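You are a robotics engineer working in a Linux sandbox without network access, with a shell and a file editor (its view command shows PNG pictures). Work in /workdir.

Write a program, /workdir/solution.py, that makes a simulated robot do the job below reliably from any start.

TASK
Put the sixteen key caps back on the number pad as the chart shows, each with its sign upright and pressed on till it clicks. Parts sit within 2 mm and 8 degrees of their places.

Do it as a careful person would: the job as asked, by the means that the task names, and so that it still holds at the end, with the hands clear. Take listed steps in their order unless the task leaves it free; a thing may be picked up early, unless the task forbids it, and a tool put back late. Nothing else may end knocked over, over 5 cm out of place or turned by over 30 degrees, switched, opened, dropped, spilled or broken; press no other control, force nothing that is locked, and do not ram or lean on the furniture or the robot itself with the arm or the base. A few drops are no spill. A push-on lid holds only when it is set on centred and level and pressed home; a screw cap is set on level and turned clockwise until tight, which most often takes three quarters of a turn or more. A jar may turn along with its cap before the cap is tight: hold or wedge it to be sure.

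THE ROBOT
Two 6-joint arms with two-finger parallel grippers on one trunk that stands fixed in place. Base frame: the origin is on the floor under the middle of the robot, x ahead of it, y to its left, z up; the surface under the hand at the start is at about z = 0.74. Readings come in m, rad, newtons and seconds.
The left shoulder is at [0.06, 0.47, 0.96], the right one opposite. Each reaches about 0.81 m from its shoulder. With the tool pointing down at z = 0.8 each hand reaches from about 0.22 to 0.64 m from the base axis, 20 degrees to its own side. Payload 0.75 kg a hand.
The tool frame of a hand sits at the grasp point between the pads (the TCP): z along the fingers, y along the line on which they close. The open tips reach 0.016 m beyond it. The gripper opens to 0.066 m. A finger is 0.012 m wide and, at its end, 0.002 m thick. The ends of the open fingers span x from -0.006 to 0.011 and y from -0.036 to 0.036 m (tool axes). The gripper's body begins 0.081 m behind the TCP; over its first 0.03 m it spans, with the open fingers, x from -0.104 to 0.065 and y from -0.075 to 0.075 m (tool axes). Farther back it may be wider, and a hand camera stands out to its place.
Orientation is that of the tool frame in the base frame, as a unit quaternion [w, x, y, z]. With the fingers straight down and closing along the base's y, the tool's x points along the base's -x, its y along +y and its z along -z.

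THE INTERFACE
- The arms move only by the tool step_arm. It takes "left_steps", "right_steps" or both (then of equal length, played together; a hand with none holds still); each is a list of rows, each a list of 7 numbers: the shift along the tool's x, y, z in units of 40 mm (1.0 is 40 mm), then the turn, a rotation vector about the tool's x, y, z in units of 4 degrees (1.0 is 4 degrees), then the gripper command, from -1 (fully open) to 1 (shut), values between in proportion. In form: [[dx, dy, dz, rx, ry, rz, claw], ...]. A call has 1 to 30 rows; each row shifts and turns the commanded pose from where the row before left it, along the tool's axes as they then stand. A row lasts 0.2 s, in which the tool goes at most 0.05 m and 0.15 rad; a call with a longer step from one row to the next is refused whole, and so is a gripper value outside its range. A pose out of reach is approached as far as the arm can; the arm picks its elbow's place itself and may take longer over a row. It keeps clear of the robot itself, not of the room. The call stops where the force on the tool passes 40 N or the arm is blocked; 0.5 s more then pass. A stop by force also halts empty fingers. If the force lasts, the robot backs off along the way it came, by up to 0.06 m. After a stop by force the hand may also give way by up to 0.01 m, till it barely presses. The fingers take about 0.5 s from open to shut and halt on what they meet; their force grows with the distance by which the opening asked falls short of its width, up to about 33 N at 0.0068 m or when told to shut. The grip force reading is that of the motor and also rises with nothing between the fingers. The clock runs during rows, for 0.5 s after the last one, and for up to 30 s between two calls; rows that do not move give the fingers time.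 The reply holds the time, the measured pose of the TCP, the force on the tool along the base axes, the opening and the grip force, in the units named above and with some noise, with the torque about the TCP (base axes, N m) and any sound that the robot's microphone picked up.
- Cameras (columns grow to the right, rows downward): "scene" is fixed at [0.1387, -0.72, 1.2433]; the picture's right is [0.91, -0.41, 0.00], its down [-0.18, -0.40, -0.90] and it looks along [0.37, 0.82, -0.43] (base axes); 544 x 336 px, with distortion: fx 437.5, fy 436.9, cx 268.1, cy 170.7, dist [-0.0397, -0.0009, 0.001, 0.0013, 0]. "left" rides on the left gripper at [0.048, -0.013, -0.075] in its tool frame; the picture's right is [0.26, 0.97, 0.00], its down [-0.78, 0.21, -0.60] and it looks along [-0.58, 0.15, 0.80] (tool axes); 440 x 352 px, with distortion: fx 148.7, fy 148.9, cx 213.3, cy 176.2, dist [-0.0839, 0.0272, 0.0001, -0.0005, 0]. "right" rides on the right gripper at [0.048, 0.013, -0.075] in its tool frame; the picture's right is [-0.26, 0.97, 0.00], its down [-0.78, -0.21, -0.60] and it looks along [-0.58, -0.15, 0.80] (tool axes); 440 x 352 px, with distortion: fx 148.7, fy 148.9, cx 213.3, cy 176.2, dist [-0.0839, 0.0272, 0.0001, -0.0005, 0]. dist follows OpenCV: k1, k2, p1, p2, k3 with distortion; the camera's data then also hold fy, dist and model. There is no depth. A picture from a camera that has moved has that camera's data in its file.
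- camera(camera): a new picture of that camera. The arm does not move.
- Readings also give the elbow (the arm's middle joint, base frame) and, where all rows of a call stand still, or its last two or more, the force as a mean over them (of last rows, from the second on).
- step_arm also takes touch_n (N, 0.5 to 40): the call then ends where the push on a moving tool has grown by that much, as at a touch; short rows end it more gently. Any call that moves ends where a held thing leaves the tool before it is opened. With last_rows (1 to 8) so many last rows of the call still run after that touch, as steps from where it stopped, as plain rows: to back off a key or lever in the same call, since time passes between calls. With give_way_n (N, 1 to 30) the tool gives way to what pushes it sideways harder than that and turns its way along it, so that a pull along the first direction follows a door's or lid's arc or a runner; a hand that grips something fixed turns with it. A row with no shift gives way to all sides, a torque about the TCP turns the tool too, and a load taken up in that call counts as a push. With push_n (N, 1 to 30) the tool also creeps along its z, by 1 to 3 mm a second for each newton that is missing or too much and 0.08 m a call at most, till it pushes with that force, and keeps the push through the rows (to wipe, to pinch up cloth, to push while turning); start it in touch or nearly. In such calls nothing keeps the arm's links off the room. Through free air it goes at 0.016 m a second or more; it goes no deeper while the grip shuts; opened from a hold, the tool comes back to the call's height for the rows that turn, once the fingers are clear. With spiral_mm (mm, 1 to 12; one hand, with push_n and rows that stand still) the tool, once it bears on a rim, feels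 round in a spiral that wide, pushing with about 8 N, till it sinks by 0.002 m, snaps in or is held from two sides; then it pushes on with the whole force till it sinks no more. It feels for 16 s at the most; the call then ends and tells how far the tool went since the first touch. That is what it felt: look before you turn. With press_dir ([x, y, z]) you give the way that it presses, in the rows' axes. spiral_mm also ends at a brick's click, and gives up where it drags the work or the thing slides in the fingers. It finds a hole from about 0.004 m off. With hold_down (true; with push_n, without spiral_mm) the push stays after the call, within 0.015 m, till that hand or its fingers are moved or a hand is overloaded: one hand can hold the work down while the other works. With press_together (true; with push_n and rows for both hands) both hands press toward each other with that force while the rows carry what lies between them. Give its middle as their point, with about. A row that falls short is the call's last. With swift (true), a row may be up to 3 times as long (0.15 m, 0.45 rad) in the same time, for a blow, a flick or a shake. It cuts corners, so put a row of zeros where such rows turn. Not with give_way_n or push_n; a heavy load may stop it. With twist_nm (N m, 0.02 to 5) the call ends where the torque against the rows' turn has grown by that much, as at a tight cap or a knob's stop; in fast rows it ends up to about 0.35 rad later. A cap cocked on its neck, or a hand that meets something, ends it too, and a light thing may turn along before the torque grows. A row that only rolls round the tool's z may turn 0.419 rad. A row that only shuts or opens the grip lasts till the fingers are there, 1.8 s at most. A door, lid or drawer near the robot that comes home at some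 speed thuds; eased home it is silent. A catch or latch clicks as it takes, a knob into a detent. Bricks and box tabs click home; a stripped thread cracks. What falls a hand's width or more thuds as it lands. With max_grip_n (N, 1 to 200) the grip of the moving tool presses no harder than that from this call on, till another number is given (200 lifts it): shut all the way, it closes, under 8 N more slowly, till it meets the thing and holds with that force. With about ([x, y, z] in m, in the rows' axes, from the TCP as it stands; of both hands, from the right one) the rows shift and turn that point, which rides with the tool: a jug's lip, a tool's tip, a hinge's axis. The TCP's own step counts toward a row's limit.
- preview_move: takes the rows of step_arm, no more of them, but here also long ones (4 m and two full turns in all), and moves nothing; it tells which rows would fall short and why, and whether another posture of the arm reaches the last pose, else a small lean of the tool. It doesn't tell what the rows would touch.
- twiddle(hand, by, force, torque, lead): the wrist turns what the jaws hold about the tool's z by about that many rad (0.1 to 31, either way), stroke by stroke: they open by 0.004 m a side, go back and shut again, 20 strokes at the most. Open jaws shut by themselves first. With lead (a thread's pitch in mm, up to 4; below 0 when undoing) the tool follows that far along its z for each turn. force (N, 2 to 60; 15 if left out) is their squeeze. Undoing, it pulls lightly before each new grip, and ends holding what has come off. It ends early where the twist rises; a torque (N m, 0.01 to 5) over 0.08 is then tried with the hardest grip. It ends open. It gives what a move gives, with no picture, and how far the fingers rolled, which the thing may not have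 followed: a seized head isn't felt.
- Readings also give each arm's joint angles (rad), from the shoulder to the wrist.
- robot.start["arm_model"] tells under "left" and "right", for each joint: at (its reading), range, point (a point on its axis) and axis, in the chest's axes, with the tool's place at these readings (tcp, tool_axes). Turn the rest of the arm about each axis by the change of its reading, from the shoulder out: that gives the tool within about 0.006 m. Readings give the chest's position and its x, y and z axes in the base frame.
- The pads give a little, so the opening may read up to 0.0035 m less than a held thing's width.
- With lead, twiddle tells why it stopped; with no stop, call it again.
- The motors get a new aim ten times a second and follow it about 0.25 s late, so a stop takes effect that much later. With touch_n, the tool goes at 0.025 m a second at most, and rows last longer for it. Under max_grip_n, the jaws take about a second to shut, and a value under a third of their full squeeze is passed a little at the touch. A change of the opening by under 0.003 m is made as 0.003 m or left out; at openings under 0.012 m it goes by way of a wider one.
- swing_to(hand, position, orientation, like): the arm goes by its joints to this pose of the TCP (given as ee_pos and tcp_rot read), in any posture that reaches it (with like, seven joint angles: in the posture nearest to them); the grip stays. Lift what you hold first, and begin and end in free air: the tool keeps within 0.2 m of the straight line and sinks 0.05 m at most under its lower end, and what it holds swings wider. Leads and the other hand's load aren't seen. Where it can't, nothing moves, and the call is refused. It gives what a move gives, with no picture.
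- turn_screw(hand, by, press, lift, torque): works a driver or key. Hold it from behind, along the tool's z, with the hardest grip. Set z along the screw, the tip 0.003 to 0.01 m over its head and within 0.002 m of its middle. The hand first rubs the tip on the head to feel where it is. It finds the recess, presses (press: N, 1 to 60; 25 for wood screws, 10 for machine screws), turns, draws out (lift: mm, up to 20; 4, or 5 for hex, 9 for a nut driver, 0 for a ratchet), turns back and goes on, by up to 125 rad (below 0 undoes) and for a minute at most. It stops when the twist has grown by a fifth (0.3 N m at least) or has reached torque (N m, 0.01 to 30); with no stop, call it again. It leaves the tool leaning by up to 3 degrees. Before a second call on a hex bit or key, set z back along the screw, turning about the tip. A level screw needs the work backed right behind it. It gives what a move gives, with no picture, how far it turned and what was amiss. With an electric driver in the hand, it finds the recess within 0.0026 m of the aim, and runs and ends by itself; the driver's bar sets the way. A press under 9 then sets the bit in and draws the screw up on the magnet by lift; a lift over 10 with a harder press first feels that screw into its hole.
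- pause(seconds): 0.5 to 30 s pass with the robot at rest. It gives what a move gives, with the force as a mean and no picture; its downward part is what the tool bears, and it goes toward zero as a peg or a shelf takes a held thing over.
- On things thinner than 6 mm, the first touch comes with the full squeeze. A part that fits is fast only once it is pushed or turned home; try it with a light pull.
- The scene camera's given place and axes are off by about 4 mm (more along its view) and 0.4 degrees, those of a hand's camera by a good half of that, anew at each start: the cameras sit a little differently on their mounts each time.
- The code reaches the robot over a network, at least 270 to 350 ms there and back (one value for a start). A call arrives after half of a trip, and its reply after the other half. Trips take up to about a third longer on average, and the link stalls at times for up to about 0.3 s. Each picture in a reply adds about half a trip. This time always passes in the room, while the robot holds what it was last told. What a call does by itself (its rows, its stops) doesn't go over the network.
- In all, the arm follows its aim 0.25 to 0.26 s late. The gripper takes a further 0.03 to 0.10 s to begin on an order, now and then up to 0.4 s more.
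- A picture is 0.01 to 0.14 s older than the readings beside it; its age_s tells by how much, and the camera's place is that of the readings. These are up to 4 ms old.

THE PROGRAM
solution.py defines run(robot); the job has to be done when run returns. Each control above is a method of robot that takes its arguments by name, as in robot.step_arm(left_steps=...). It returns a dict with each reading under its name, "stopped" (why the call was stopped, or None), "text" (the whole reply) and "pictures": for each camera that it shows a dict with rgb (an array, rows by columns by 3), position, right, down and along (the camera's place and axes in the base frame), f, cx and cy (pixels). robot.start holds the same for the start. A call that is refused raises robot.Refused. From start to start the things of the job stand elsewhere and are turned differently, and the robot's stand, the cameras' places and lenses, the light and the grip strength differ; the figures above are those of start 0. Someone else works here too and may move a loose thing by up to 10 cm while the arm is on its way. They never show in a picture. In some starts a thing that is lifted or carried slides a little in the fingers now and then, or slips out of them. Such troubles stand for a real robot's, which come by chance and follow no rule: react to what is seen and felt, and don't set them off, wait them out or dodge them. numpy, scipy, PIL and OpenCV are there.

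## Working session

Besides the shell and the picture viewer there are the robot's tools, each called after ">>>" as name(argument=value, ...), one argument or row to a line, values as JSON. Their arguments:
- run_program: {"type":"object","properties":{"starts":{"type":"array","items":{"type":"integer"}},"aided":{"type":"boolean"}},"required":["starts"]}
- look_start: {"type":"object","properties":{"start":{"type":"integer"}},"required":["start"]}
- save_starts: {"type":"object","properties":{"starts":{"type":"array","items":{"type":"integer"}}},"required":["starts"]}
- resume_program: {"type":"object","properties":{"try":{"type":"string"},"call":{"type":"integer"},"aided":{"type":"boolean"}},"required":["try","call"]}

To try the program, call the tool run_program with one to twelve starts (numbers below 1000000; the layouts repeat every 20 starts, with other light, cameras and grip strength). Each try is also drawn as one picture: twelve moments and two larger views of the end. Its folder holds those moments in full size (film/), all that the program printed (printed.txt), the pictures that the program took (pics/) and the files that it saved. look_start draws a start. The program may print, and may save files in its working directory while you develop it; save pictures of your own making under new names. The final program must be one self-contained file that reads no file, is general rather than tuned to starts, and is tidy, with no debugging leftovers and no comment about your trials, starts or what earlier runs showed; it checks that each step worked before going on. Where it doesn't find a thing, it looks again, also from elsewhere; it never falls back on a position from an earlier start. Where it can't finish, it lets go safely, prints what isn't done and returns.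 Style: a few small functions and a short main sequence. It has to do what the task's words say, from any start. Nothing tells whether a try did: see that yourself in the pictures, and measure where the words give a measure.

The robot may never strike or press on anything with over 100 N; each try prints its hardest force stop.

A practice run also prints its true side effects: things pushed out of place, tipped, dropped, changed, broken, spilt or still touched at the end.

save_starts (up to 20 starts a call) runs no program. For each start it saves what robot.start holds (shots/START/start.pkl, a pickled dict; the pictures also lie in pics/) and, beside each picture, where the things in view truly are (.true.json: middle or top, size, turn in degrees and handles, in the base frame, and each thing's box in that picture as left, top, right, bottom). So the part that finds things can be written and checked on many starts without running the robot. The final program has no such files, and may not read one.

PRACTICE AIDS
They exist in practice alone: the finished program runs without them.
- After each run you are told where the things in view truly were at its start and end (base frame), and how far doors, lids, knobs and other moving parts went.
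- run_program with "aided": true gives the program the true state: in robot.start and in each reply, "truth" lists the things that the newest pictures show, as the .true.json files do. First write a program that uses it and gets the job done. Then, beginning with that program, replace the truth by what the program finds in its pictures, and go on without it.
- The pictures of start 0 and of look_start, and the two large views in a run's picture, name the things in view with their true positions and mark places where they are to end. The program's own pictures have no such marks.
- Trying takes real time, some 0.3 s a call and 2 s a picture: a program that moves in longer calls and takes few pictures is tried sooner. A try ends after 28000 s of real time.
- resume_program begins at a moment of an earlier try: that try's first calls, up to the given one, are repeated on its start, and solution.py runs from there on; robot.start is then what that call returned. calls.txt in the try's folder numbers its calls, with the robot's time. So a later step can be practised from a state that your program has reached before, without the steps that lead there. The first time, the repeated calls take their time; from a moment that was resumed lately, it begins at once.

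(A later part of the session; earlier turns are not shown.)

```bash
cd /workdir && wc -l my/*.py && cat my/vis.py
```

```text
  218 my/arm.py
   24 my/base0.py
   69 my/calib1.py
   32 my/calib2.py
   39 my/calib3.py
   41 my/calib4.py
   30 my/calib5.py
   27 my/dev.py
   84 my/exp1.py
   25 my/exp2.py
   43 my/exp3.py
   79 my/fitdev.py
   16 my/geo.py
    5 my/gos.py
  314 my/job.py
   34 my/kin.py
   16 my/plot.py
   25 my/rep.py
   55 my/spy.py
   25 my/t1.py
   15 my/t2.py
   16 my/t3.py
   15 my/t4.py
   28 my/t5.py
   43 my/t6.py
   22 my/t7.py
    9 my/t8.py
   15 my/t9.py
  328 my/vis.py
 1692 total
"""Puts the loose key caps back on the number pad.

Lengths are in mm. Poses are 4 x 4 matrices in the pad's frame: the origin on the mat under the pad's middle,
x toward the Num row, z up. A cap's own frame lies in the middle of its top, with x the way its sign stands.
"""
import functools
import itertools

import cv2
import numpy as np
from numpy.linalg import inv, norm
from scipy.optimize import linear_sum_assignment
from scipy.spatial.transform import Rotation

# The chart: each key's row and column, the keys of double length, and the signs as strokes in tenths of a mm.
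CHART = {'Num': (0, 0), '/': (0, 1), '*': (0, 2), '-': (0, 3), '7': (1, 0), '8': (1, 1), '9': (1, 2),
         '+': (1.5, 3), '4': (2, 0), '5': (2, 1), '6': (2, 2), '1': (3, 0), '2': (3, 1), '3': (3, 2),
         'Enter': (3.5, 3), '0': (4, 0.5), 'Del': (4, 2)}
UNITS = {key: (1, 1) for key in CHART} | {'+': (2, 1), 'Enter': (2, 1), '0': (1, 2)}
SIGNS = {
    '/': '-10,-46 9,49',
    '*': '0,17 0,32|-15,20 0,17 15,20|-10,2 0,17 10,2',
    '-': '-7,5 6,5',
    '+': '-35,5 31,4|-2,-30 -2,39',
    '1': '-23,29 3,39 3,-36|-25,-42 28,-41',
    '2': '-27,26 -15,41 9,42 23,28 16,8 -12,-16 -28,-37 28,-39',
    '3': '-29,23 -12,38 10,38 23,24 12,3 -9,-4|9,-8 22,-15 23,-35 3,-44 -19,-40 -29,-24',
    '4': '32,-21 -36,-18 13,47 15,-46',
    '5': '25,42 -22,41 -25,2 3,9 21,1 24,-27 8,-41 -15,-40 -30,-26',
    '6': '24,32 5,44 -17,36 -26,7 -20,-30 -1,-41 20,-33 25,-7 12,8 -7,6 -19,-1',
    '7': '-31,40 27,39 0,-8 -11,-48',
    '8': '-12,9 -26,17 -23,36 0,44 21,33 19,14 5,4 -22,-4 -29,-30 -4,-43 21,-34 23,-12 9,-2',
    '9': '-26,-27 -6,-40 14,-33 25,-6 20,34 1,45 -22,37 -25,8 -11,-4 7,-3 20,5',
    '0': '-4,47 -22,34 -26,-2 -20,-31 -1,-39 16,-31 23,1 19,33 4,46',
    'Del': '-48,22 -49,-18 -21,-18 -10,3 -22,21 -49,21|24,-6 30,2 13,11 0,-5 12,-18 26,-19|48,29 47,-22',
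    'Enter': '-58,0 55,0'}

# Sizes of the parts.
PITCH, CAP_FOOT, CAP_TOP, CAP_HEIGHT = 19.05, 18.0, 14.5, 10.0
PLATE, HOUSING, STEM, SEATED = 12.5, 17.0, 23.1, 29.8
CASE, HOLDER = np.array([103.3, 84.4]), np.array([118.0, 99.0])

# How a block's edges show in a picture: its outline in one of three ways, its top's rim, both, or not at all.
BRIGHT, DARK, RED, TOP, CAP, PLAIN = range(6)
FACES = np.array([(4, 5, 6, 7), (0, 1, 5, 4), (1, 2, 6, 5), (2, 3, 7, 6), (3, 0, 4, 7), (3, 2, 1, 0)])
BESIDE = np.array([(1, 2, 3, 4), (5, 2, 0, 4), (5, 3, 0, 1), (5, 4, 0, 2), (5, 1, 0, 3), (3, 2, 1, 4)])

# In the tool frame: the fingertips' lowest corner, and hulls round one half of the shut gripper.
TIP = np.array([-1.1, 0, 16])
GRIPPER = [np.array(hull, float) for hull in (
    [(9, 0, 16), (-1, 0, 16), (9, 2, 16), (-1, 2, 16), (20, 0, -35), (20, 22, -35), (-30, 0, -40), (-30, 28, -40)],
    [(24, 0, -45), (24, 26, -45), (20, 0, -35), (20, 22, -35), (25, 0, -60), (25, 40, -60), (-30, 40, -60), (-30, 0, -60)],
    [(-30, 0, -40), (-30, 28, -40), (-30, 60, -75), (-60, 60, -75), (-60, -33, -75), (-40, -33, -75), (20, 40, -75)])]


# ---------------------------------------------------------------- geometry

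def frame(at=(0, 0, 0), turn=(0, 0, 0)):
    pose = np.eye(4)
    pose[:3, :3] = turn if np.ndim(turn) == 2 else Rotation.from_rotvec(turn).as_matrix()
    pose[:3, 3] = at
    return pose


def yawed(degrees, at=(0, 0, 0)):
    return frame(at, (0, 0, np.radians(degrees)))


def up(height):
    return frame((0, 0, height))


def twist(pose):
    return np.r_[pose[:3, 3], Rotation.from_matrix(pose[:3, :3]).as_rotvec()]


def gap(goal, pose):
    return np.r_[(goal - pose)[:3, 3], twist(goal @ inv(pose))[3:]]


def between(start, goal, share):
    step = gap(goal, start) * share
    return frame(start[:3, 3] + step[:3], frame(turn=step[3:])[:3, :3] @ start[:3, :3])


def moved(pose, points):
    return np.asarray(points, float) @ pose[:3, :3].T + pose[:3, 3]


def leaning(at, lean, yaw=0):
    """Hand pose with the fingertips' lowest corner at a point, leaning forward, the camera on the far side."""
    turn = Rotation.from_euler('xyz', (180, -lean, yaw), degrees=True).as_matrix()
    return frame(np.array(at, float) - turn @ TIP, turn)


def seat(key, height=SEATED):
    row, column = CHART[key]
    return frame(((2 - row) * PITCH, (1.5 - column) * PITCH, height))


def block(at, low, high, foot, top=None):
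    square = np.array([(1, 1), (-1, 1), (-1, -1), (1, -1)]) / 2
    return np.vstack([np.c_[square * size + at, [z] * 4] for size, z in ((foot, low), (foot if top is None else top, high))])


def cap_block(units):
    extra = (np.array(units) - 1) * PITCH
    return block((0, 0), -CAP_HEIGHT, 0, extra + CAP_FOOT, extra + CAP_TOP)


def pad_blocks(mounted):
    parts = [(block((0, 0), 0, PLATE - 0.1, CASE), PLAIN), (block((0, 0), PLATE - 0.1, PLATE, CASE - 8), BRIGHT)]
    for corner, size in itertools.product(((1, 1), (-1, 1), (-1, -1), (1, -1)), ((5, 17.6), (17.6, 5))):
        parts.append((block((HOLDER - size) / 2 * corner, 0, 4.9, size), BRIGHT))
    for key in CHART:
        at = seat(key)[:2, 3]
        if key in mounted:
            parts.append((moved(seat(key), cap_block(UNITS[key])), TOP))
        else:
            parts += [(block(at, PLATE, HOUSING, 14.1, 11.3), DARK), (block(at, HOUSING, STEM, 5, 5.9), RED)]
    return parts


def finger_blocks(opening):
    return [(np.vstack([block((1.95, side * (opening / 2 + 7.8)), -12, 0, (25.3, 10.55))[:4],
                        block((3.85, side * (opening / 2 + 0.93)), 0, 16, (9.85, 1.86))[4:]]), DARK) for side in (1, -1)]


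# ---------------------------------------------------------------- pictures

class View:
    """A hand camera's picture; place is the camera's pose, and hidden marks what the gripper covers."""

    def __init__(self, picture):
        self.rgb = picture['rgb'].astype(np.float32)
        self.lens = np.array([[picture['f'], 0, picture['cx']], [0, picture['fy'], picture['cy']], [0, 0, 1]])
        self.dist = np.array(picture['dist'], float)
        axes = Rotation.from_matrix(np.array([picture[name] for name in ('right', 'down', 'along')]).T)
        self.place = frame(np.array(picture['position']) * 1000, axes.as_matrix())
        r, g, _ = cv2.split(self.rgb)
        self.layers = {BRIGHT: g, DARK: -g, RED: r - g, TOP: np.maximum(r, g), CAP: np.maximum(r, g)}
        self.hidden = np.zeros(r.shape, np.uint8)

    def pixels(self, points):
        x, y = np.moveaxis(points[..., :2] / np.maximum(points[..., 2:], 5), -1, 0)
        k1, k2, p1, p2, _ = self.dist
        r2 = np.minimum(x * x + y * y, 9)
        gain = 1 + k1 * r2 + k2 * r2 * r2
        bent = np.stack([x * gain + 2 * p1 * x * y + p2 * (r2 + 2 * x * x), y * gain + 2 * p2 * x * y + p1 * (r2 + 2 * y * y)], -1)
        return bent * self.lens.diagonal()[:2] + self.lens[:2, 2]

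    def on_level(self, pixels, height):
        flat = cv2.undistortPointsIter(pixels.reshape(-1, 1, 2), self.lens, self.dist, None, None, (3, 30, 1e-6))[:, 0]
        rays = np.c_[flat, np.ones(len(flat))] @ self.place[:3, :3].T
        return self.place[:3, 3] + rays * ((height - self.place[2, 3]) / np.minimum(rays[:, 2], -1e-3))[:, None]

    def paint(self, canvas, points, value, rim):
        hull = cv2.convexHull(np.round(self.pixels(points)).astype(np.int32))
        cv2.fillConvexPoly(canvas, hull, value)
        cv2.polylines(canvas, [hull], True, value, rim)

    def patch(self, pose, span):
        """The picture resampled on a square in a pose's xy plane (x up, y to the left), and where that is in sight."""
        x, y = np.meshgrid(span[::-1], span[::-1], indexing='ij')
        points = moved(inv(self.place) @ pose, np.stack([x, y, 0 * x], -1))
        pixels = self.pixels(points).astype(np.float32)
        hidden = cv2.remap(self.hidden, pixels, None, cv2.INTER_NEAREST, borderValue=255)
        return sample(self.rgb, pixels), (hidden == 0) & (norm(points[..., :2], axis=-1) < 1.5 * points[..., 2])


def sample(layer, pixels):
    return cv2.remap(layer, pixels.astype(np.float32), None, cv2.INTER_CUBIC, borderMode=cv2.BORDER_REPLICATE)


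def visible_edges(view, parts, pose):
    """Points on a body's edges that the camera should see, the edges' ways there, and how they show."""
    body = np.array([corners for corners, _ in parts])
    corners = moved(pose, body)
    quads, pixels = corners[:, FACES], view.pixels(corners)
    facing = (np.cross(quads[:, :, 1] - quads[:, :, 0], quads[:, :, 2] - quads[:, :, 1]) * quads[:, :, 0]).sum(-1) < 0
    cover, found = np.zeros_like(view.hidden), []
    for rank, i in enumerate(sorted(range(len(parts)), key=lambda i: (body[i, 4, 2], -norm(corners[i].mean(0))))):
        view.paint(cover, corners[i], rank, 3)
        kind = parts[i][1]
        for face, side in itertools.product(np.nonzero(facing[i, :5])[0], range(4)):
            rim, outline = face == 0 and kind in (TOP, CAP), not facing[i, BESIDE[face, side]] and kind not in (TOP, PLAIN)
            a, b = FACES[face, side], FACES[face, (side + 1) % 4]
            length = min(norm(pixels[i, a] - pixels[i, b]), 300)
            count = (rim or outline) * int(length / (2.2 if rim or kind != CAP else 4.4))
            found += [(i, a, b, (1.5 + (length - 3) * (n + 0.5) / count) / length, kind, rank) for n in range(count)]
    i, a, b, share, kinds, ranks = np.array(found).reshape(-1, 6).T
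    i, a, b = (index.astype(int) for index in (i, a, b))
    along = body[i, b] - body[i, a]
    points = body[i, a] + share[:, None] * along
    cover = np.pad(np.maximum(cover, view.hidden)[4:-4, 4:-4], 4, constant_values=255)
    u, v = np.round(view.pixels(moved(pose, points))).clip(0, np.array(cover.shape[::-1]) - 1).astype(int).T
    seen = cover[v, u] <= ranks
    return points[seen], (along / norm(along, axis=1, keepdims=True))[seen], kinds[seen]


def inward(view, pose, points, along):
    at = view.pixels(moved(pose, points))
    way = view.pixels(moved(pose, points + 0.1 * along)) - at
    return at, way[:, ::-1] * (1, -1) / norm(way, axis=1, keepdims=True)


def slopes(view, kinds, at, normal, offsets):
    where = at[:, None] + offsets
    out = np.zeros(where.shape[:2])
    for kind in np.unique(kinds):
        own = kinds == kind
        half = 0.6 * normal[own, None]
        out[own] = sample(view.layers[kind], where[own] + half) - sample(view.layers[kind], where[own] - half)
    return out


def nearest_edges(view, kinds, at, normal, reach):
    steps = np.arange(-reach - 0.5, reach + 0.51, 0.25)
    slope = slopes(view, kinds, at, normal, steps[:, None] * normal[:, None])
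    peak = (slope[:, 1:-1] >= slope[:, 2:]) & (slope[:, 1:-1] > slope[:, :-2])
    merit = peak * slope[:, 1:-1] * np.exp(-0.5 * (steps[1:-1] / reach) ** 2)
    best = merit.argmax(1) + 1
    before, top, after = (slope[np.arange(len(at)), best + k] for k in (-1, 0, 1))
    offset = steps[best] + 0.125 * (after - before) / np.maximum(2 * top - before - after, 1e-3)
    return np.clip(offset, -reach - 1, reach + 1), np.clip(merit.max(1) / 30 - 0.15, 0, 1)


def track(view, parts, guess, spread, search=4, least=10):
    """Fit a body's pose to the picture's edges. Spread is how far the guess may be off; also gives the share that fit."""
    start = inv(view.place) @ guess
    pose, bloom = start.copy(), 0.0
    nudges = [frame(nudge[:3], nudge[3:]) for nudge in np.eye(6) * 1e-3]
    stiff = 1 / np.r_[spread, 0.3] ** 2
    for reach in (None, 2.5, 2, 1.5, 1.2):
        points, along, kinds = visible_edges(view, parts, pose)
        if len(points) < least:
            return guess, 0.0
        at, normal = inward(view, pose, points, along)
        if reach is None:
            grid = np.mgrid[-search:search + 1, -search:search + 1].reshape(2, -1).T
            merit = np.tanh(slopes(view, kinds, at, normal, grid) / 60).clip(-0.2).sum(0)
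            pose[:2, 3] += grid[merit.argmax()] * np.median(moved(pose, points)[:, 2]) / view.lens[0, 0]
            continue
        offset, trust = nearest_edges(view, kinds, at, normal, reach)
        rates = np.array([((view.pixels(moved(pose @ nudge, points)) - at) * normal).sum(1) * 1e3 for nudge in nudges] + [np.ones(len(at))])
        drift, step = np.r_[twist(inv(start) @ pose), 0], np.r_[np.zeros(6), bloom]
        for _ in range(6):
            weight = trust / (1 + ((offset - step @ rates) / (0.3 * reach)) ** 2) / 0.36
            step = np.linalg.solve(rates * weight @ rates.T + np.diag(stiff), rates @ (weight * offset) - stiff * drift)
        pose, bloom = pose @ frame(step[:3], step[3:6]), step[6]
    track.last = (kinds, at, normal, offset - step @ rates, trust, bloom)  #dev
    return view.place @ pose, float(np.mean((abs(offset - step @ rates) < 0.7) & (trust > 0.1)))


def find_pad(view, table):
    """Rough pose of the bare pad, from the pattern of its red stems."""
    r, g, b = cv2.split(view.rgb)
    red = cv2.GaussianBlur(r - g - abs(g - b), (0, 0), 1.2)
    red -= cv2.GaussianBlur(red, (0, 0), 4).clip(0)
    _, _, stats, spots = cv2.connectedComponentsWithStats((red > 0.3 * np.sort(red.ravel())[-40]).astype(np.uint8))
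    spots = spots[(stats[:, 4] >= 4) & (stats[:, 4] < 250)][:80]
    if len(spots) < 13:
        return None
    seen = view.on_level(spots, table + STEM)[:, :2] @ (1, 1j)
    anchor = seen[(abs(seen[:, None] - seen) < 40).sum(1).argmax()]
    stems = np.array([seat(key, STEM - 1)[:3, 3] for key in SIGNS])
    pattern = stems[:, :2] @ (1, 1j)
    turns = np.outer(np.exp(1j * np.radians(np.arange(0, 360, 4))), np.arange(0.8, 1.25, 0.05)).ravel()
    misses = abs((anchor + turns[:, None, None] * (pattern - pattern[:, None])).reshape(-1, len(stems), 1) - seen)
    best = misses[np.exp(-(misses.min(2) / 4) ** 2).sum(1).argmax()]
    hit = best.min(1) < 5
    if hit.sum() < 13:
        return None
    _, turn, at = cv2.solvePnP(stems[hit], spots[best.argmin(1)[hit]], view.lens, view.dist, flags=cv2.SOLVEPNP_SQPNP)
    return view.place @ frame(at.ravel(), turn.ravel())


def bright_spots(view):
    """Rough poses and units of the cap-sized bright spots on the mat."""
    span = np.arange(-150, 151)
    image, seen = view.patch(frame((*view.place[:2, 3], 0.7 * CAP_HEIGHT)), span)
    light = image.max(-1).clip(0, 255).astype(np.uint8)
    ground = np.median(light[seen])
    light[~seen] = ground
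    bright = (light > 1.3 * np.maximum(cv2.medianBlur(light, 61), 0.8 * ground)).astype(np.uint8)
    cv2.drawContours(bright, cv2.findContours(bright, cv2.RETR_EXTERNAL, cv2.CHAIN_APPROX_SIMPLE)[0], -1, 1, -1)
    bright = cv2.morphologyEx(bright, cv2.MORPH_OPEN, cv2.getStructuringElement(cv2.MORPH_ELLIPSE, (9, 9)))
    count, labels, stats, middles = cv2.connectedComponentsWithStats(bright)
    smooth = cv2.GaussianBlur(light.astype(np.float32), (0, 0), 0.8)
    slope = cv2.Scharr(smooth, -1, 0, 1) + 1j * cv2.Scharr(smooth, -1, 1, 0)
    for label in range(1, count):
        own = (labels == label).astype(np.uint8)
        rim = cv2.morphologyEx(own, cv2.MORPH_GRADIENT, np.ones((5, 5))) > 0
        at = view.place[:2, 3] + span[-1] - middles[label][::-1]
        if 130 < stats[label, 4] < 1200 and seen[rim].all() and (abs(at) > CASE / 2 + 5).any():
            turn = np.angle((slope[rim] ** 4 / (abs(slope[rim]) + 1) ** 3).sum()) / 4
            sizes = np.ptp((np.argwhere(own) @ (1, 1j) * np.exp(-1j * turn)).view(float).reshape(-1, 2), axis=0)
            yield frame((*at, CAP_HEIGHT), (0, 0, turn)), (1, 1) if sizes.max() < 31 else (2, 1) if sizes[0] > sizes[1] else (1, 2)


def standard(images):
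    """Square images as unit vectors, less their mean and their slope."""
    side = images.shape[-1]
    plane = np.linalg.qr(np.c_[np.ones(side * side), np.mgrid[:side, :side].reshape(2, -1).T])[0]
    flat = images.reshape(*images.shape[:-2], -1)
    flat = flat - flat @ plane @ plane.T
    return flat / (norm(flat, axis=-1, keepdims=True) + 1e-9)


@functools.cache
def sign_images(key):
    """A key's sign in its four quarter turns, each from sharp to blurred."""
    span = np.arange(-17, 18) / 3
    lines = [[complex(*map(int, point.split(','))) / 10 for point in line.split()] for line in SIGNS[key].split('|')]
    dots = np.concatenate([np.linspace(a, b, round(abs(b - a) * 8), endpoint=False) for line in lines for a, b in zip(line, line[1:])])
    far = abs((span - 1j * span[:, None])[..., None] - dots)
    drawn = [np.exp(-0.5 * (far / blur) ** 2).sum(-1) for blur in (0.55, 0.8, 1.05)]
    return standard(np.array([[np.rot90(image, quarter) for image in drawn] for quarter in range(4)]))


def read_sign(view, pose, units):
    """How well a cap's top shows each key's sign (rows) in each quarter turn (columns), up to 1; None if it is hidden."""
    image, seen = view.patch(pose, np.arange(-19, 20) / 3)
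    if seen.mean() < 0.95:
        return None
    shifted = standard(np.lib.stride_tricks.sliding_window_view(-image[..., 1], (35, 35))).reshape(25, -1)
    fitting = [[UNITS[key] == units[::(-1) ** quarter] for quarter in range(4)] for key in SIGNS]
    return np.where(fitting, [(sign_images(key) @ shifted.T).max((1, 2)) for key in SIGNS], -1)
```

```bash
cd /workdir && cat my/arm.py my/spy.py my/rep.py my/dev.py my/gos.py
```

```text
# ---------------------------------------------------------------- the arms

POSTURE = np.array([0.8, 0.7, 1.3, -0.4, 0.8, -2.1])  # joints of a hand that leans forward with its camera ahead
STIFFNESS = np.array([100, 280, 200, 50, 90, 10])  # N m per rad
READY = np.array([3, 12, 2.5, 6, 8, 8]) / 1000  # how readily each joint makes a small correction, rad
TABLE = 745


class Trouble(Exception):
    """A step did not work out."""


class Arm:
    """One arm, moved in the pad's frame. Pictures of the pad keep its joints' zero offsets up to date."""

    def __init__(self, robot, side):
        self.robot, self.side = robot, side
        model = robot.start['arm_model'][side]
        chest = frame(np.array(robot.start['chest position']) * 1000, np.array(robot.start['chest axes']).T)
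        self.used = np.any(model['axis'], axis=1)
        axes = np.array(model['axis'])[self.used] @ chest[:3, :3].T
        self.axes, self.points = axes / norm(axes, axis=1, keepdims=True), moved(chest, np.array(model['point'])[self.used] * 1000)
        self.rest, self.limits = np.array(model['at'])[self.used], np.array(model['range'])[self.used]
        self.rest_pose = chest @ frame(np.array(model['tcp']) * 1000, Rotation.from_matrix(np.array(model['tool_axes']).T).as_matrix())
        self.offsets, self.pad = np.zeros(6), np.eye(4)
        self.doubt = np.diag(np.r_[0.015, 0.01, 0.01, 0.04, 0.04, 0.06, 30, 30, 10, 0.3] ** 2)
        self.aim, self.claw, self.clicked, self.looks = None, -1.0, False, 0
        self.mount, self.camera = np.eye(4), None
        self.take(robot.start)

    def chain(self, joints):
        """The tool's pose in the base frame at these joint angles, and its Jacobian."""
        pose, axes, points = np.eye(4), [], []
        for axis, point, angle in zip(self.axes, self.points, joints - self.rest):
            axes.append(pose[:3, :3] @ axis)
            points.append(moved(pose, point))
            turn = cv2.Rodrigues(axis * angle)[0]
            pose = pose @ frame(point - turn @ point, turn)
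        pose = pose @ self.rest_pose
        return pose, np.hstack([np.cross(axes, pose[:3, 3] - points), axes]).T

    def solve(self, goal, joints):
        for _ in range(40):
            pose, jacobian = self.chain(joints)
            step = np.linalg.lstsq(jacobian, gap(goal, pose), rcond=None)[0]
            joints = joints + step * min(1, 0.3 / (abs(step).max() + 1e-9))
            if abs(step).max() < 1e-4:
                return joints
        raise Trouble('a pose is out of reach')

    def joints_for(self, goal, near):
        return self.solve(self.pad @ goal, near + self.offsets) - self.offsets

    def reaches(self, *goals):
        """Whether the arm gets to these poses with room to spare, neither stretched out nor with a straight wrist."""
        try:
            joints = np.array([self.joints_for(goal, POSTURE) for goal in goals])
        except Trouble:
            return False
        least, most = np.maximum(self.limits[:, 0] + 0.15, (-9, -9, 0.5, -1.7, 0.2, -9)), np.minimum(self.limits[:, 1] - 0.15, (9, 9, 9, 1.7, 9, 9))
        return bool(((least < joints) & (joints < most)).all())

    @property
    def pose(self):
        return inv(self.pad) @ self.chain(self.joints + self.offsets)[0]

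    def take(self, reply):
        w, x, y, z = reply[self.side + '_tcp_rot']
        self.read = frame(np.array(reply[self.side + '_ee_pos']) * 1000, Rotation.from_quat((x, y, z, w)).as_matrix())
        self.joints = self.solve(self.read, np.array(reply[self.side + '_joint angles'])[self.used])
        self.opening = reply[self.side + '_opening'] * 1000
        self.force = reply[self.side + '_contact_force'][2]  #dev
        self.clicked |= any(sound in str(reply.get('heard')) for sound in ('snap', 'click'))
        if reply.get('stopped'):
            self.aim = None
            raise Trouble(reply['stopped'])

    def ahead(self, joints, way):
        """The joints' aims that bring them to rest at these angles, against gravity and friction, coming this way."""
        lever = -self.chain(joints)[1][2, 1]
        rising, falling = np.array([(-4.5, 8.5, 0, -0.5, -2, -6), (4.5, 5 + 0.053 * lever, 18, 6, 4, 6)]) / 1000
        return joints - (rising + falling) / 2 - way * (rising - falling) / 2

    def swing(self, joints):
        aim = self.chain(joints)[0]
        x, y, z, w = Rotation.from_matrix(aim[:3, :3]).as_quat()
        reply = self.robot.swing_to(hand=self.side, position=(aim[:3, 3] / 1000).tolist(), orientation=[w, x, y, z],
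                                    like=np.insert(joints, np.argmin(self.used), 0).tolist())
        self.aim = joints
        self.take(reply)

    def send(self, *aims):
        if self.aim is None:
            self.swing(self.ahead(self.joints, 0))
        rows, last = [], self.chain(self.aim)[0]
        for aim in aims:
            start, goal = last, self.chain(aim)[0]
            parts = int(max(norm(gap(goal, start)[:3]) / 48, norm(gap(goal, start)[3:]) / 0.14)) + 1
            for part in range(parts):
                reached = between(start, goal, (part + 1) / parts)
                step, last = twist(inv(last) @ reached), reached
                rows.append([*(step[:3] / 40).tolist(), *(np.degrees(step[3:]) / 4).tolist(), self.claw])
        self.aim = aims[-1]
        for first in range(0, len(rows), 30):
            self.take(self.robot.step_arm(**{self.side + '_steps': rows[first:first + 30]}))

    def go(self, *goals):
        """Move along straight lines through these poses, slowing toward each."""
        start, joints, aims = self.pose, self.joints, []
        for goal in goals:
            count = int(max(norm(gap(goal, start)[:3]) / 25, norm(gap(goal, start)[3:]) / 0.09)) + 2
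            first = joints
            for share in np.sin(np.linspace(0, np.pi / 2, count + 1)[1:]):
                last, joints = joints, self.joints_for(between(start, goal, share), joints)
                aims.append(self.ahead(joints, np.sign(joints - last) * np.clip(abs(joints - first) / 0.0015, 0, 1)))
            start = goal
        self.send(*aims)
        note('go', self.side, miss=gap(goal, self.pose)[:3], dq=(joints - first) * 1000, err=(self.joints - joints) * 1000, lag=(self.joints - self.aim) * 1000, q=joints)  #dev

    def correction(self, goal, point):
        """Aims for a small move that puts a point of the tool where the goal has it, sparing the joints that stick most."""
        pose, jacobian = self.chain(self.joints + self.offsets)
        goal = self.pad @ goal
        jacobian[:3] += np.cross(jacobian[3:].T, pose[:3, :3] @ point).T
        error = np.r_[moved(goal, point) - moved(pose, point), gap(goal, pose)[3:]]
        weights = 1 / np.array([0.1, 0.1, 0.2, 0.012, 0.012, 0.012]) ** 2
        step = np.linalg.solve(jacobian.T * weights @ jacobian + np.diag(READY ** -2), jacobian.T @ (weights * error))
        way = np.where(abs(step) > 0.0005, np.sign(step), 0)
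        aim = self.ahead(self.joints + step, way)
        self.step = step  #dev
        return np.where(way * (self.aim + step - aim) > 0, self.aim + step, aim)

    def settle(self, goal, point, slack):
        """Correct in free air till a point of the tool is within the slack (x, y, z) of where the goal has it."""
        for _ in range(8):
            if norm((moved(goal, point) - moved(self.pose, point)) / slack) < 1:
                return
            before = self.joints  #dev
            self.swing(self.correction(goal, point))
            note('go', 'nudge', miss=moved(goal, point) - moved(self.pose, point), dq=self.step * 1000, err=(self.joints - before - self.step) * 1000, lag=(self.joints - self.aim) * 1000, q=self.joints)  #dev

    def bearing(self, newtons):
        """How much farther the joints must aim to bear straight down with this force."""
        return -self.chain(self.joints)[1][2] * newtons / 1000 / STIFFNESS

    def jaws(self, opening, now=True):
        self.claw = float(np.clip(1 - opening / 33, -1, 1))
        if now:
            self.send(self.ahead(self.joints, 0))

    def picture(self):
        reply = self.robot.camera(camera=self.side)
        view = View(reply['pictures'][self.side])
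        self.looks += 1
        self.mount = between(self.mount, inv(self.read) @ view.place, 1 / self.looks)
        self.joints = self.solve(view.place @ inv(self.mount), self.joints)
        view.place = self.pose @ (self.mount if self.camera is None else self.camera)
        return view

    def learn(self, view, pad):
        """Update the joints' zero offsets and the pad's place from the pad's pose in a picture (a Kalman step)."""
        pose, jacobian = self.chain(self.joints + self.offsets)
        seen = self.pad @ inv(pad) @ self.pose
        shift = np.vstack([np.c_[np.eye(3), np.cross((0, 0, 1), (seen - self.pad)[:3, 3])], np.diag((0, 0, 0, 1))[1:]])
        rates = np.hstack([jacobian, -shift])
        self.doubt += np.diag(np.r_[[0.001] * 6, [0.4] * 3, 0] ** 2)
        gain = self.doubt @ rates.T @ inv(rates @ self.doubt @ rates.T + np.diag(np.r_[[0.25] * 3, 0.005, 0.005, 0.003] ** 2))
        change = gain @ gap(seen, pose)
        self.doubt -= gain @ rates @ self.doubt
        self.offsets += change[:6]
        self.pad = frame(change[6:9]) @ self.pad @ frame(turn=(0, 0, change[9]))
        view.place = self.pose @ self.camera

    def look(self, mounted, held=None):
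        """Take a picture, mark what the gripper and the held cap hide, and take bearings from the pad."""
        view = self.picture()
        for hull, side in itertools.product(GRIPPER, (1, -1)):
            view.paint(view.hidden, moved(inv(self.camera), (hull + (0, self.opening / 2, 0)) * (1, side, 1)), 255, 3)
        if held is not None:
            view.paint(view.hidden, moved(inv(self.camera), held), 255, 7)
        pad, fit = track(view, pad_blocks(mounted), np.eye(4), (4, 4, 3, 0.02, 0.02, 0.02), search=5, least=150)
        note('pad', quiet=True, d=deg(twist(pad)), fit=fit, n=len(track.last[0]))  #dev
        if fit > 0.6:
            self.learn(view, pad)
        LOG.append(('view', self.side, dict(place=view.place, camera=self.camera, opening=self.opening, mounted=set(mounted), held=held, q=fit)))  #dev
        return view

    def park(self):
        side = np.sign(self.points[0, 1])
        goal = inv(self.pad) @ leaning((370, 270 * side, TABLE + 130), 5)
        if self.camera is None:
            self.swing(self.joints_for(goal, POSTURE))
        elif norm(gap(goal, self.pose)[:3]) > 30:
            self.go(up(max(0, TRAVEL - moved(self.pose, TIP)[2])) @ self.pose, goal)

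    def calibrate(self):
        """Find where the camera sits, from the fingers in its picture, then find the pad."""
        side, fingers = np.sign(self.points[0, 1]), 0
        for x, y, z in ((370, 60, 140), (330, 120, 130), (400, 0, 170), (340, 200, 150), (430, 100, 190), (400, -60, 120)):
            self.swing(self.joints_for(leaning((x, y * side, TABLE + z), 25), POSTURE))
            view = self.picture()
            dark, view.layers[DARK] = view.layers[DARK], -view.rgb[..., 0] - view.rgb[..., 1]
            tool, fit = track(view, finger_blocks(self.opening), self.pose, (3, 3, 3, 0.003, 0.003, 0.003), search=8)
            if fit > fingers:
                fingers, self.camera = fit, inv(tool) @ view.place
            note('fingers', d=deg(twist(inv(self.pose) @ tool)), fit=fit)  #dev
            view.place, view.layers[DARK] = self.pose @ self.camera, dark
            pad = find_pad(view, TABLE) if fingers > 0.8 else None
            if pad is not None:
                pad, fit = track(view, pad_blocks({'Num'}), pad, (10, 10, 8, 0.05, 0.05, 0.05), search=6)
                note('pad', w=deg(twist(pad)), fit=fit)  #dev
                if fit > 0.7:
                    self.pad = frame(pad[:3, 3], (0, 0, twist(pad)[5]))
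                    return self.learn(view, inv(self.pad) @ pad)
        self.camera = None
        raise Trouble(f'the {self.side} hand does not find the pad')


import pickle as _pickle, time as _time
np.set_printoptions(precision=2, suppress=True, linewidth=200)
LOG = []
KEYS = list(SIGNS)
OFFSET = lambda key, attempt: (0, 0)


def note(*words, quiet=False, **values):
    LOG.append(('note', words, values))
    if words[0] != 'go' and not quiet:
        with open('notes.txt', 'a') as f:
            print('[%d]' % Spy.calls, *words, *(f'{k}={np.round(v, 2) if not isinstance(v, (str, type(None), bool)) else v}' for k, v in values.items()), file=f)


def deg(x):
    return np.r_[x[:3], np.degrees(x[3:])]


class Spy:
    calls = 0

    def __init__(self, robot):
        self.robot, self.start, self.Refused = robot, robot.start, robot.Refused
        LOG.append(('start', {}, self.strip(robot.start)))

    def strip(self, reply):
        out = dict(reply)
        out['pictures'] = {c: {**p, 'rgb': cv2.imencode('.png', p['rgb'])[1]} for c, p in reply['pictures'].items()}
        return out

    def __getattr__(self, name):
        def call(**args):
            try:
                reply = getattr(self.robot, name)(**args)
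            except self.Refused as e:
                note('REFUSED', name, str(e))
                raise
            Spy.calls += 1
            LOG.append((name, args, self.strip(reply)))
            extra = {k: v for k, v in reply.items() if not k.startswith(('left', 'right', 'chest', 'time', 'text', 'pictures', 'taken', 'truth')) and v}
            if extra and extra != {'heard': 'snap'}:
                note('REPLY', name, str(extra))
            return reply
        return call


def run(robot):
    t0 = _time.time()
    try:
        main(Spy(robot))
    finally:
        _pickle.dump(LOG, open('log.pkl', 'wb'))
        print('real', round(_time.time() - t0), 'cpu', round(_time.process_time()))
import sys; sys.path.insert(0,'/workdir/my')
from dev import *
for _f in ('vis','arm','job','spy'): exec(open(f'/workdir/my/{_f}.py').read())
def note(*w,quiet=False,**v):
    if not quiet and w[0]!='go': print(*w,*(f'{k}={np.round(x, 2) if not isinstance(x, (str, type(None), bool)) else x}' for k,x in v.items()))
def unpack(r):
    r=dict(r); r['pictures']={c:{**p,'rgb':cv2.imdecode(p['rgb'],1)} for c,p in r['pictures'].items()}; return r
class Fake:
    def __init__(s,start): s.start=unpack(start)
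def load(path): return pickle.load(open(path+'/log.pkl','rb'))
def views(path):
    out=[]; n=0
    for e in load(path):
        n+=e[0] in('camera','step_arm','swing_to','pause')
        if e[0]=='camera': pic=e[2]
        if e[0]=='view':
            v=View(unpack(pic)['pictures'][e[1]]); I=e[2]; v.place=I['place']; v.side=e[1]; v.info=I; v.call=n
            cam=I['camera'] if 'camera' in I else inv(I['tool']); v.camera=cam
            for hull, side in itertools.product(GRIPPER, (1, -1)): v.paint(v.hidden, moved(inv(cam), (hull + (0, I['opening'] / 2, 0)) * (1, side, 1)), 255, 3)
            out.append(v)
    return out
TRUE={'/':(.582,.093,-94),'*':(.520,-.192,-85),'-':(.452,.038,-77),'+':(.455,.092,-85),'7':(.454,-.2465,-81),'8':(.522,.143,-85),'9':(.521,.042,-93),'4':(.587,-.191,-100),'5':(.452,.145,-79),'6':(.517,-.247,-94),'1':(.457,-.194,-86),'2':(.523,-.142,-79),'3':(.453,-.141,-80),'0':(.5175,.096,-90),'Del':(.584,.043,-91),'Enter':(.586,-.142,-96)}
TRUE={k:np.array([x*1000-520,y*1000+50,a+90]) for k,(x,y,a) in TRUE.items()}
def who(at):
    k=min(TRUE,key=lambda k:np.hypot(*(TRUE[k][:2]-at[:2]))); return k if np.hypot(*(TRUE[k][:2]-at[:2]))<9 else None
import sys,pickle,time; sys.path.insert(0,'/workdir/my')
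import numpy as np, cv2
from scipy.spatial.transform import Rotation
np.set_printoptions(precision=2,suppress=True,linewidth=170)
def toolpose(r,h):
    w,x,y,z=r[h+'_tcp_rot']; M=np.eye(4); M[:3,:3]=Rotation.from_quat([x,y,z,w]).as_matrix(); M[:3,3]=np.array(r[h+'_ee_pos'])*1000; return M
def oldviews(path):
    L=pickle.load(open(path,'rb')); V=[]
    for t,r in L[1:]:
        if t[0]=='pic': V.append((r['pictures']['right'],last,t))
        else: last=r
    return V
def deg(x): return np.r_[x[:3],np.degrees(x[3:])]
def drawfit(view,last,f=5,size=None,centre=None):
    found,at,normal,res,trust,bloom=last
    c=at.mean(0) if centre is None else np.array(centre); size=size or 160
    x0,y0=np.clip((c-size/2).astype(int),0,[440-size,352-size])
    im=cv2.resize(view.rgb[y0:y0+size,x0:x0+size],None,fx=f,fy=f,interpolation=cv2.INTER_CUBIC).clip(0,255).astype('u1')
    for a,n,r,t in zip(at,normal,res,trust):
        p=(a-(x0,y0)+.5)*f-.5; q=p+n*r*f
        cv2.line(im,tuple(np.round(p).astype(int)),tuple(np.round(q).astype(int)),(255,255,0))
        cv2.circle(im,tuple(np.round(p).astype(int)),1,(0,255,0) if t>.1 and abs(r)<.7 else (255,0,255),-1)
    return im
def sheet(ims,cols,path='/workdir/my/a.png'):
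    ims=list(ims)
    while len(ims)%cols: ims.append(np.zeros_like(ims[0]))
    cv2.imwrite(path,np.vstack([np.hstack(ims[i:i+cols]) for i in range(0,len(ims),cols)])[...,::-1].clip(0,255).astype('u1'))
import pickle,numpy as np,sys
np.set_printoptions(precision=1,suppress=True,linewidth=200)
L=pickle.load(open(sys.argv[1]+'/log.pkl','rb'))
for e in L:
    if e[0]=='note' and e[1][0]=='go': print(e[1][1],*[f'{k}={v}' for k,v in e[2].items()])
```

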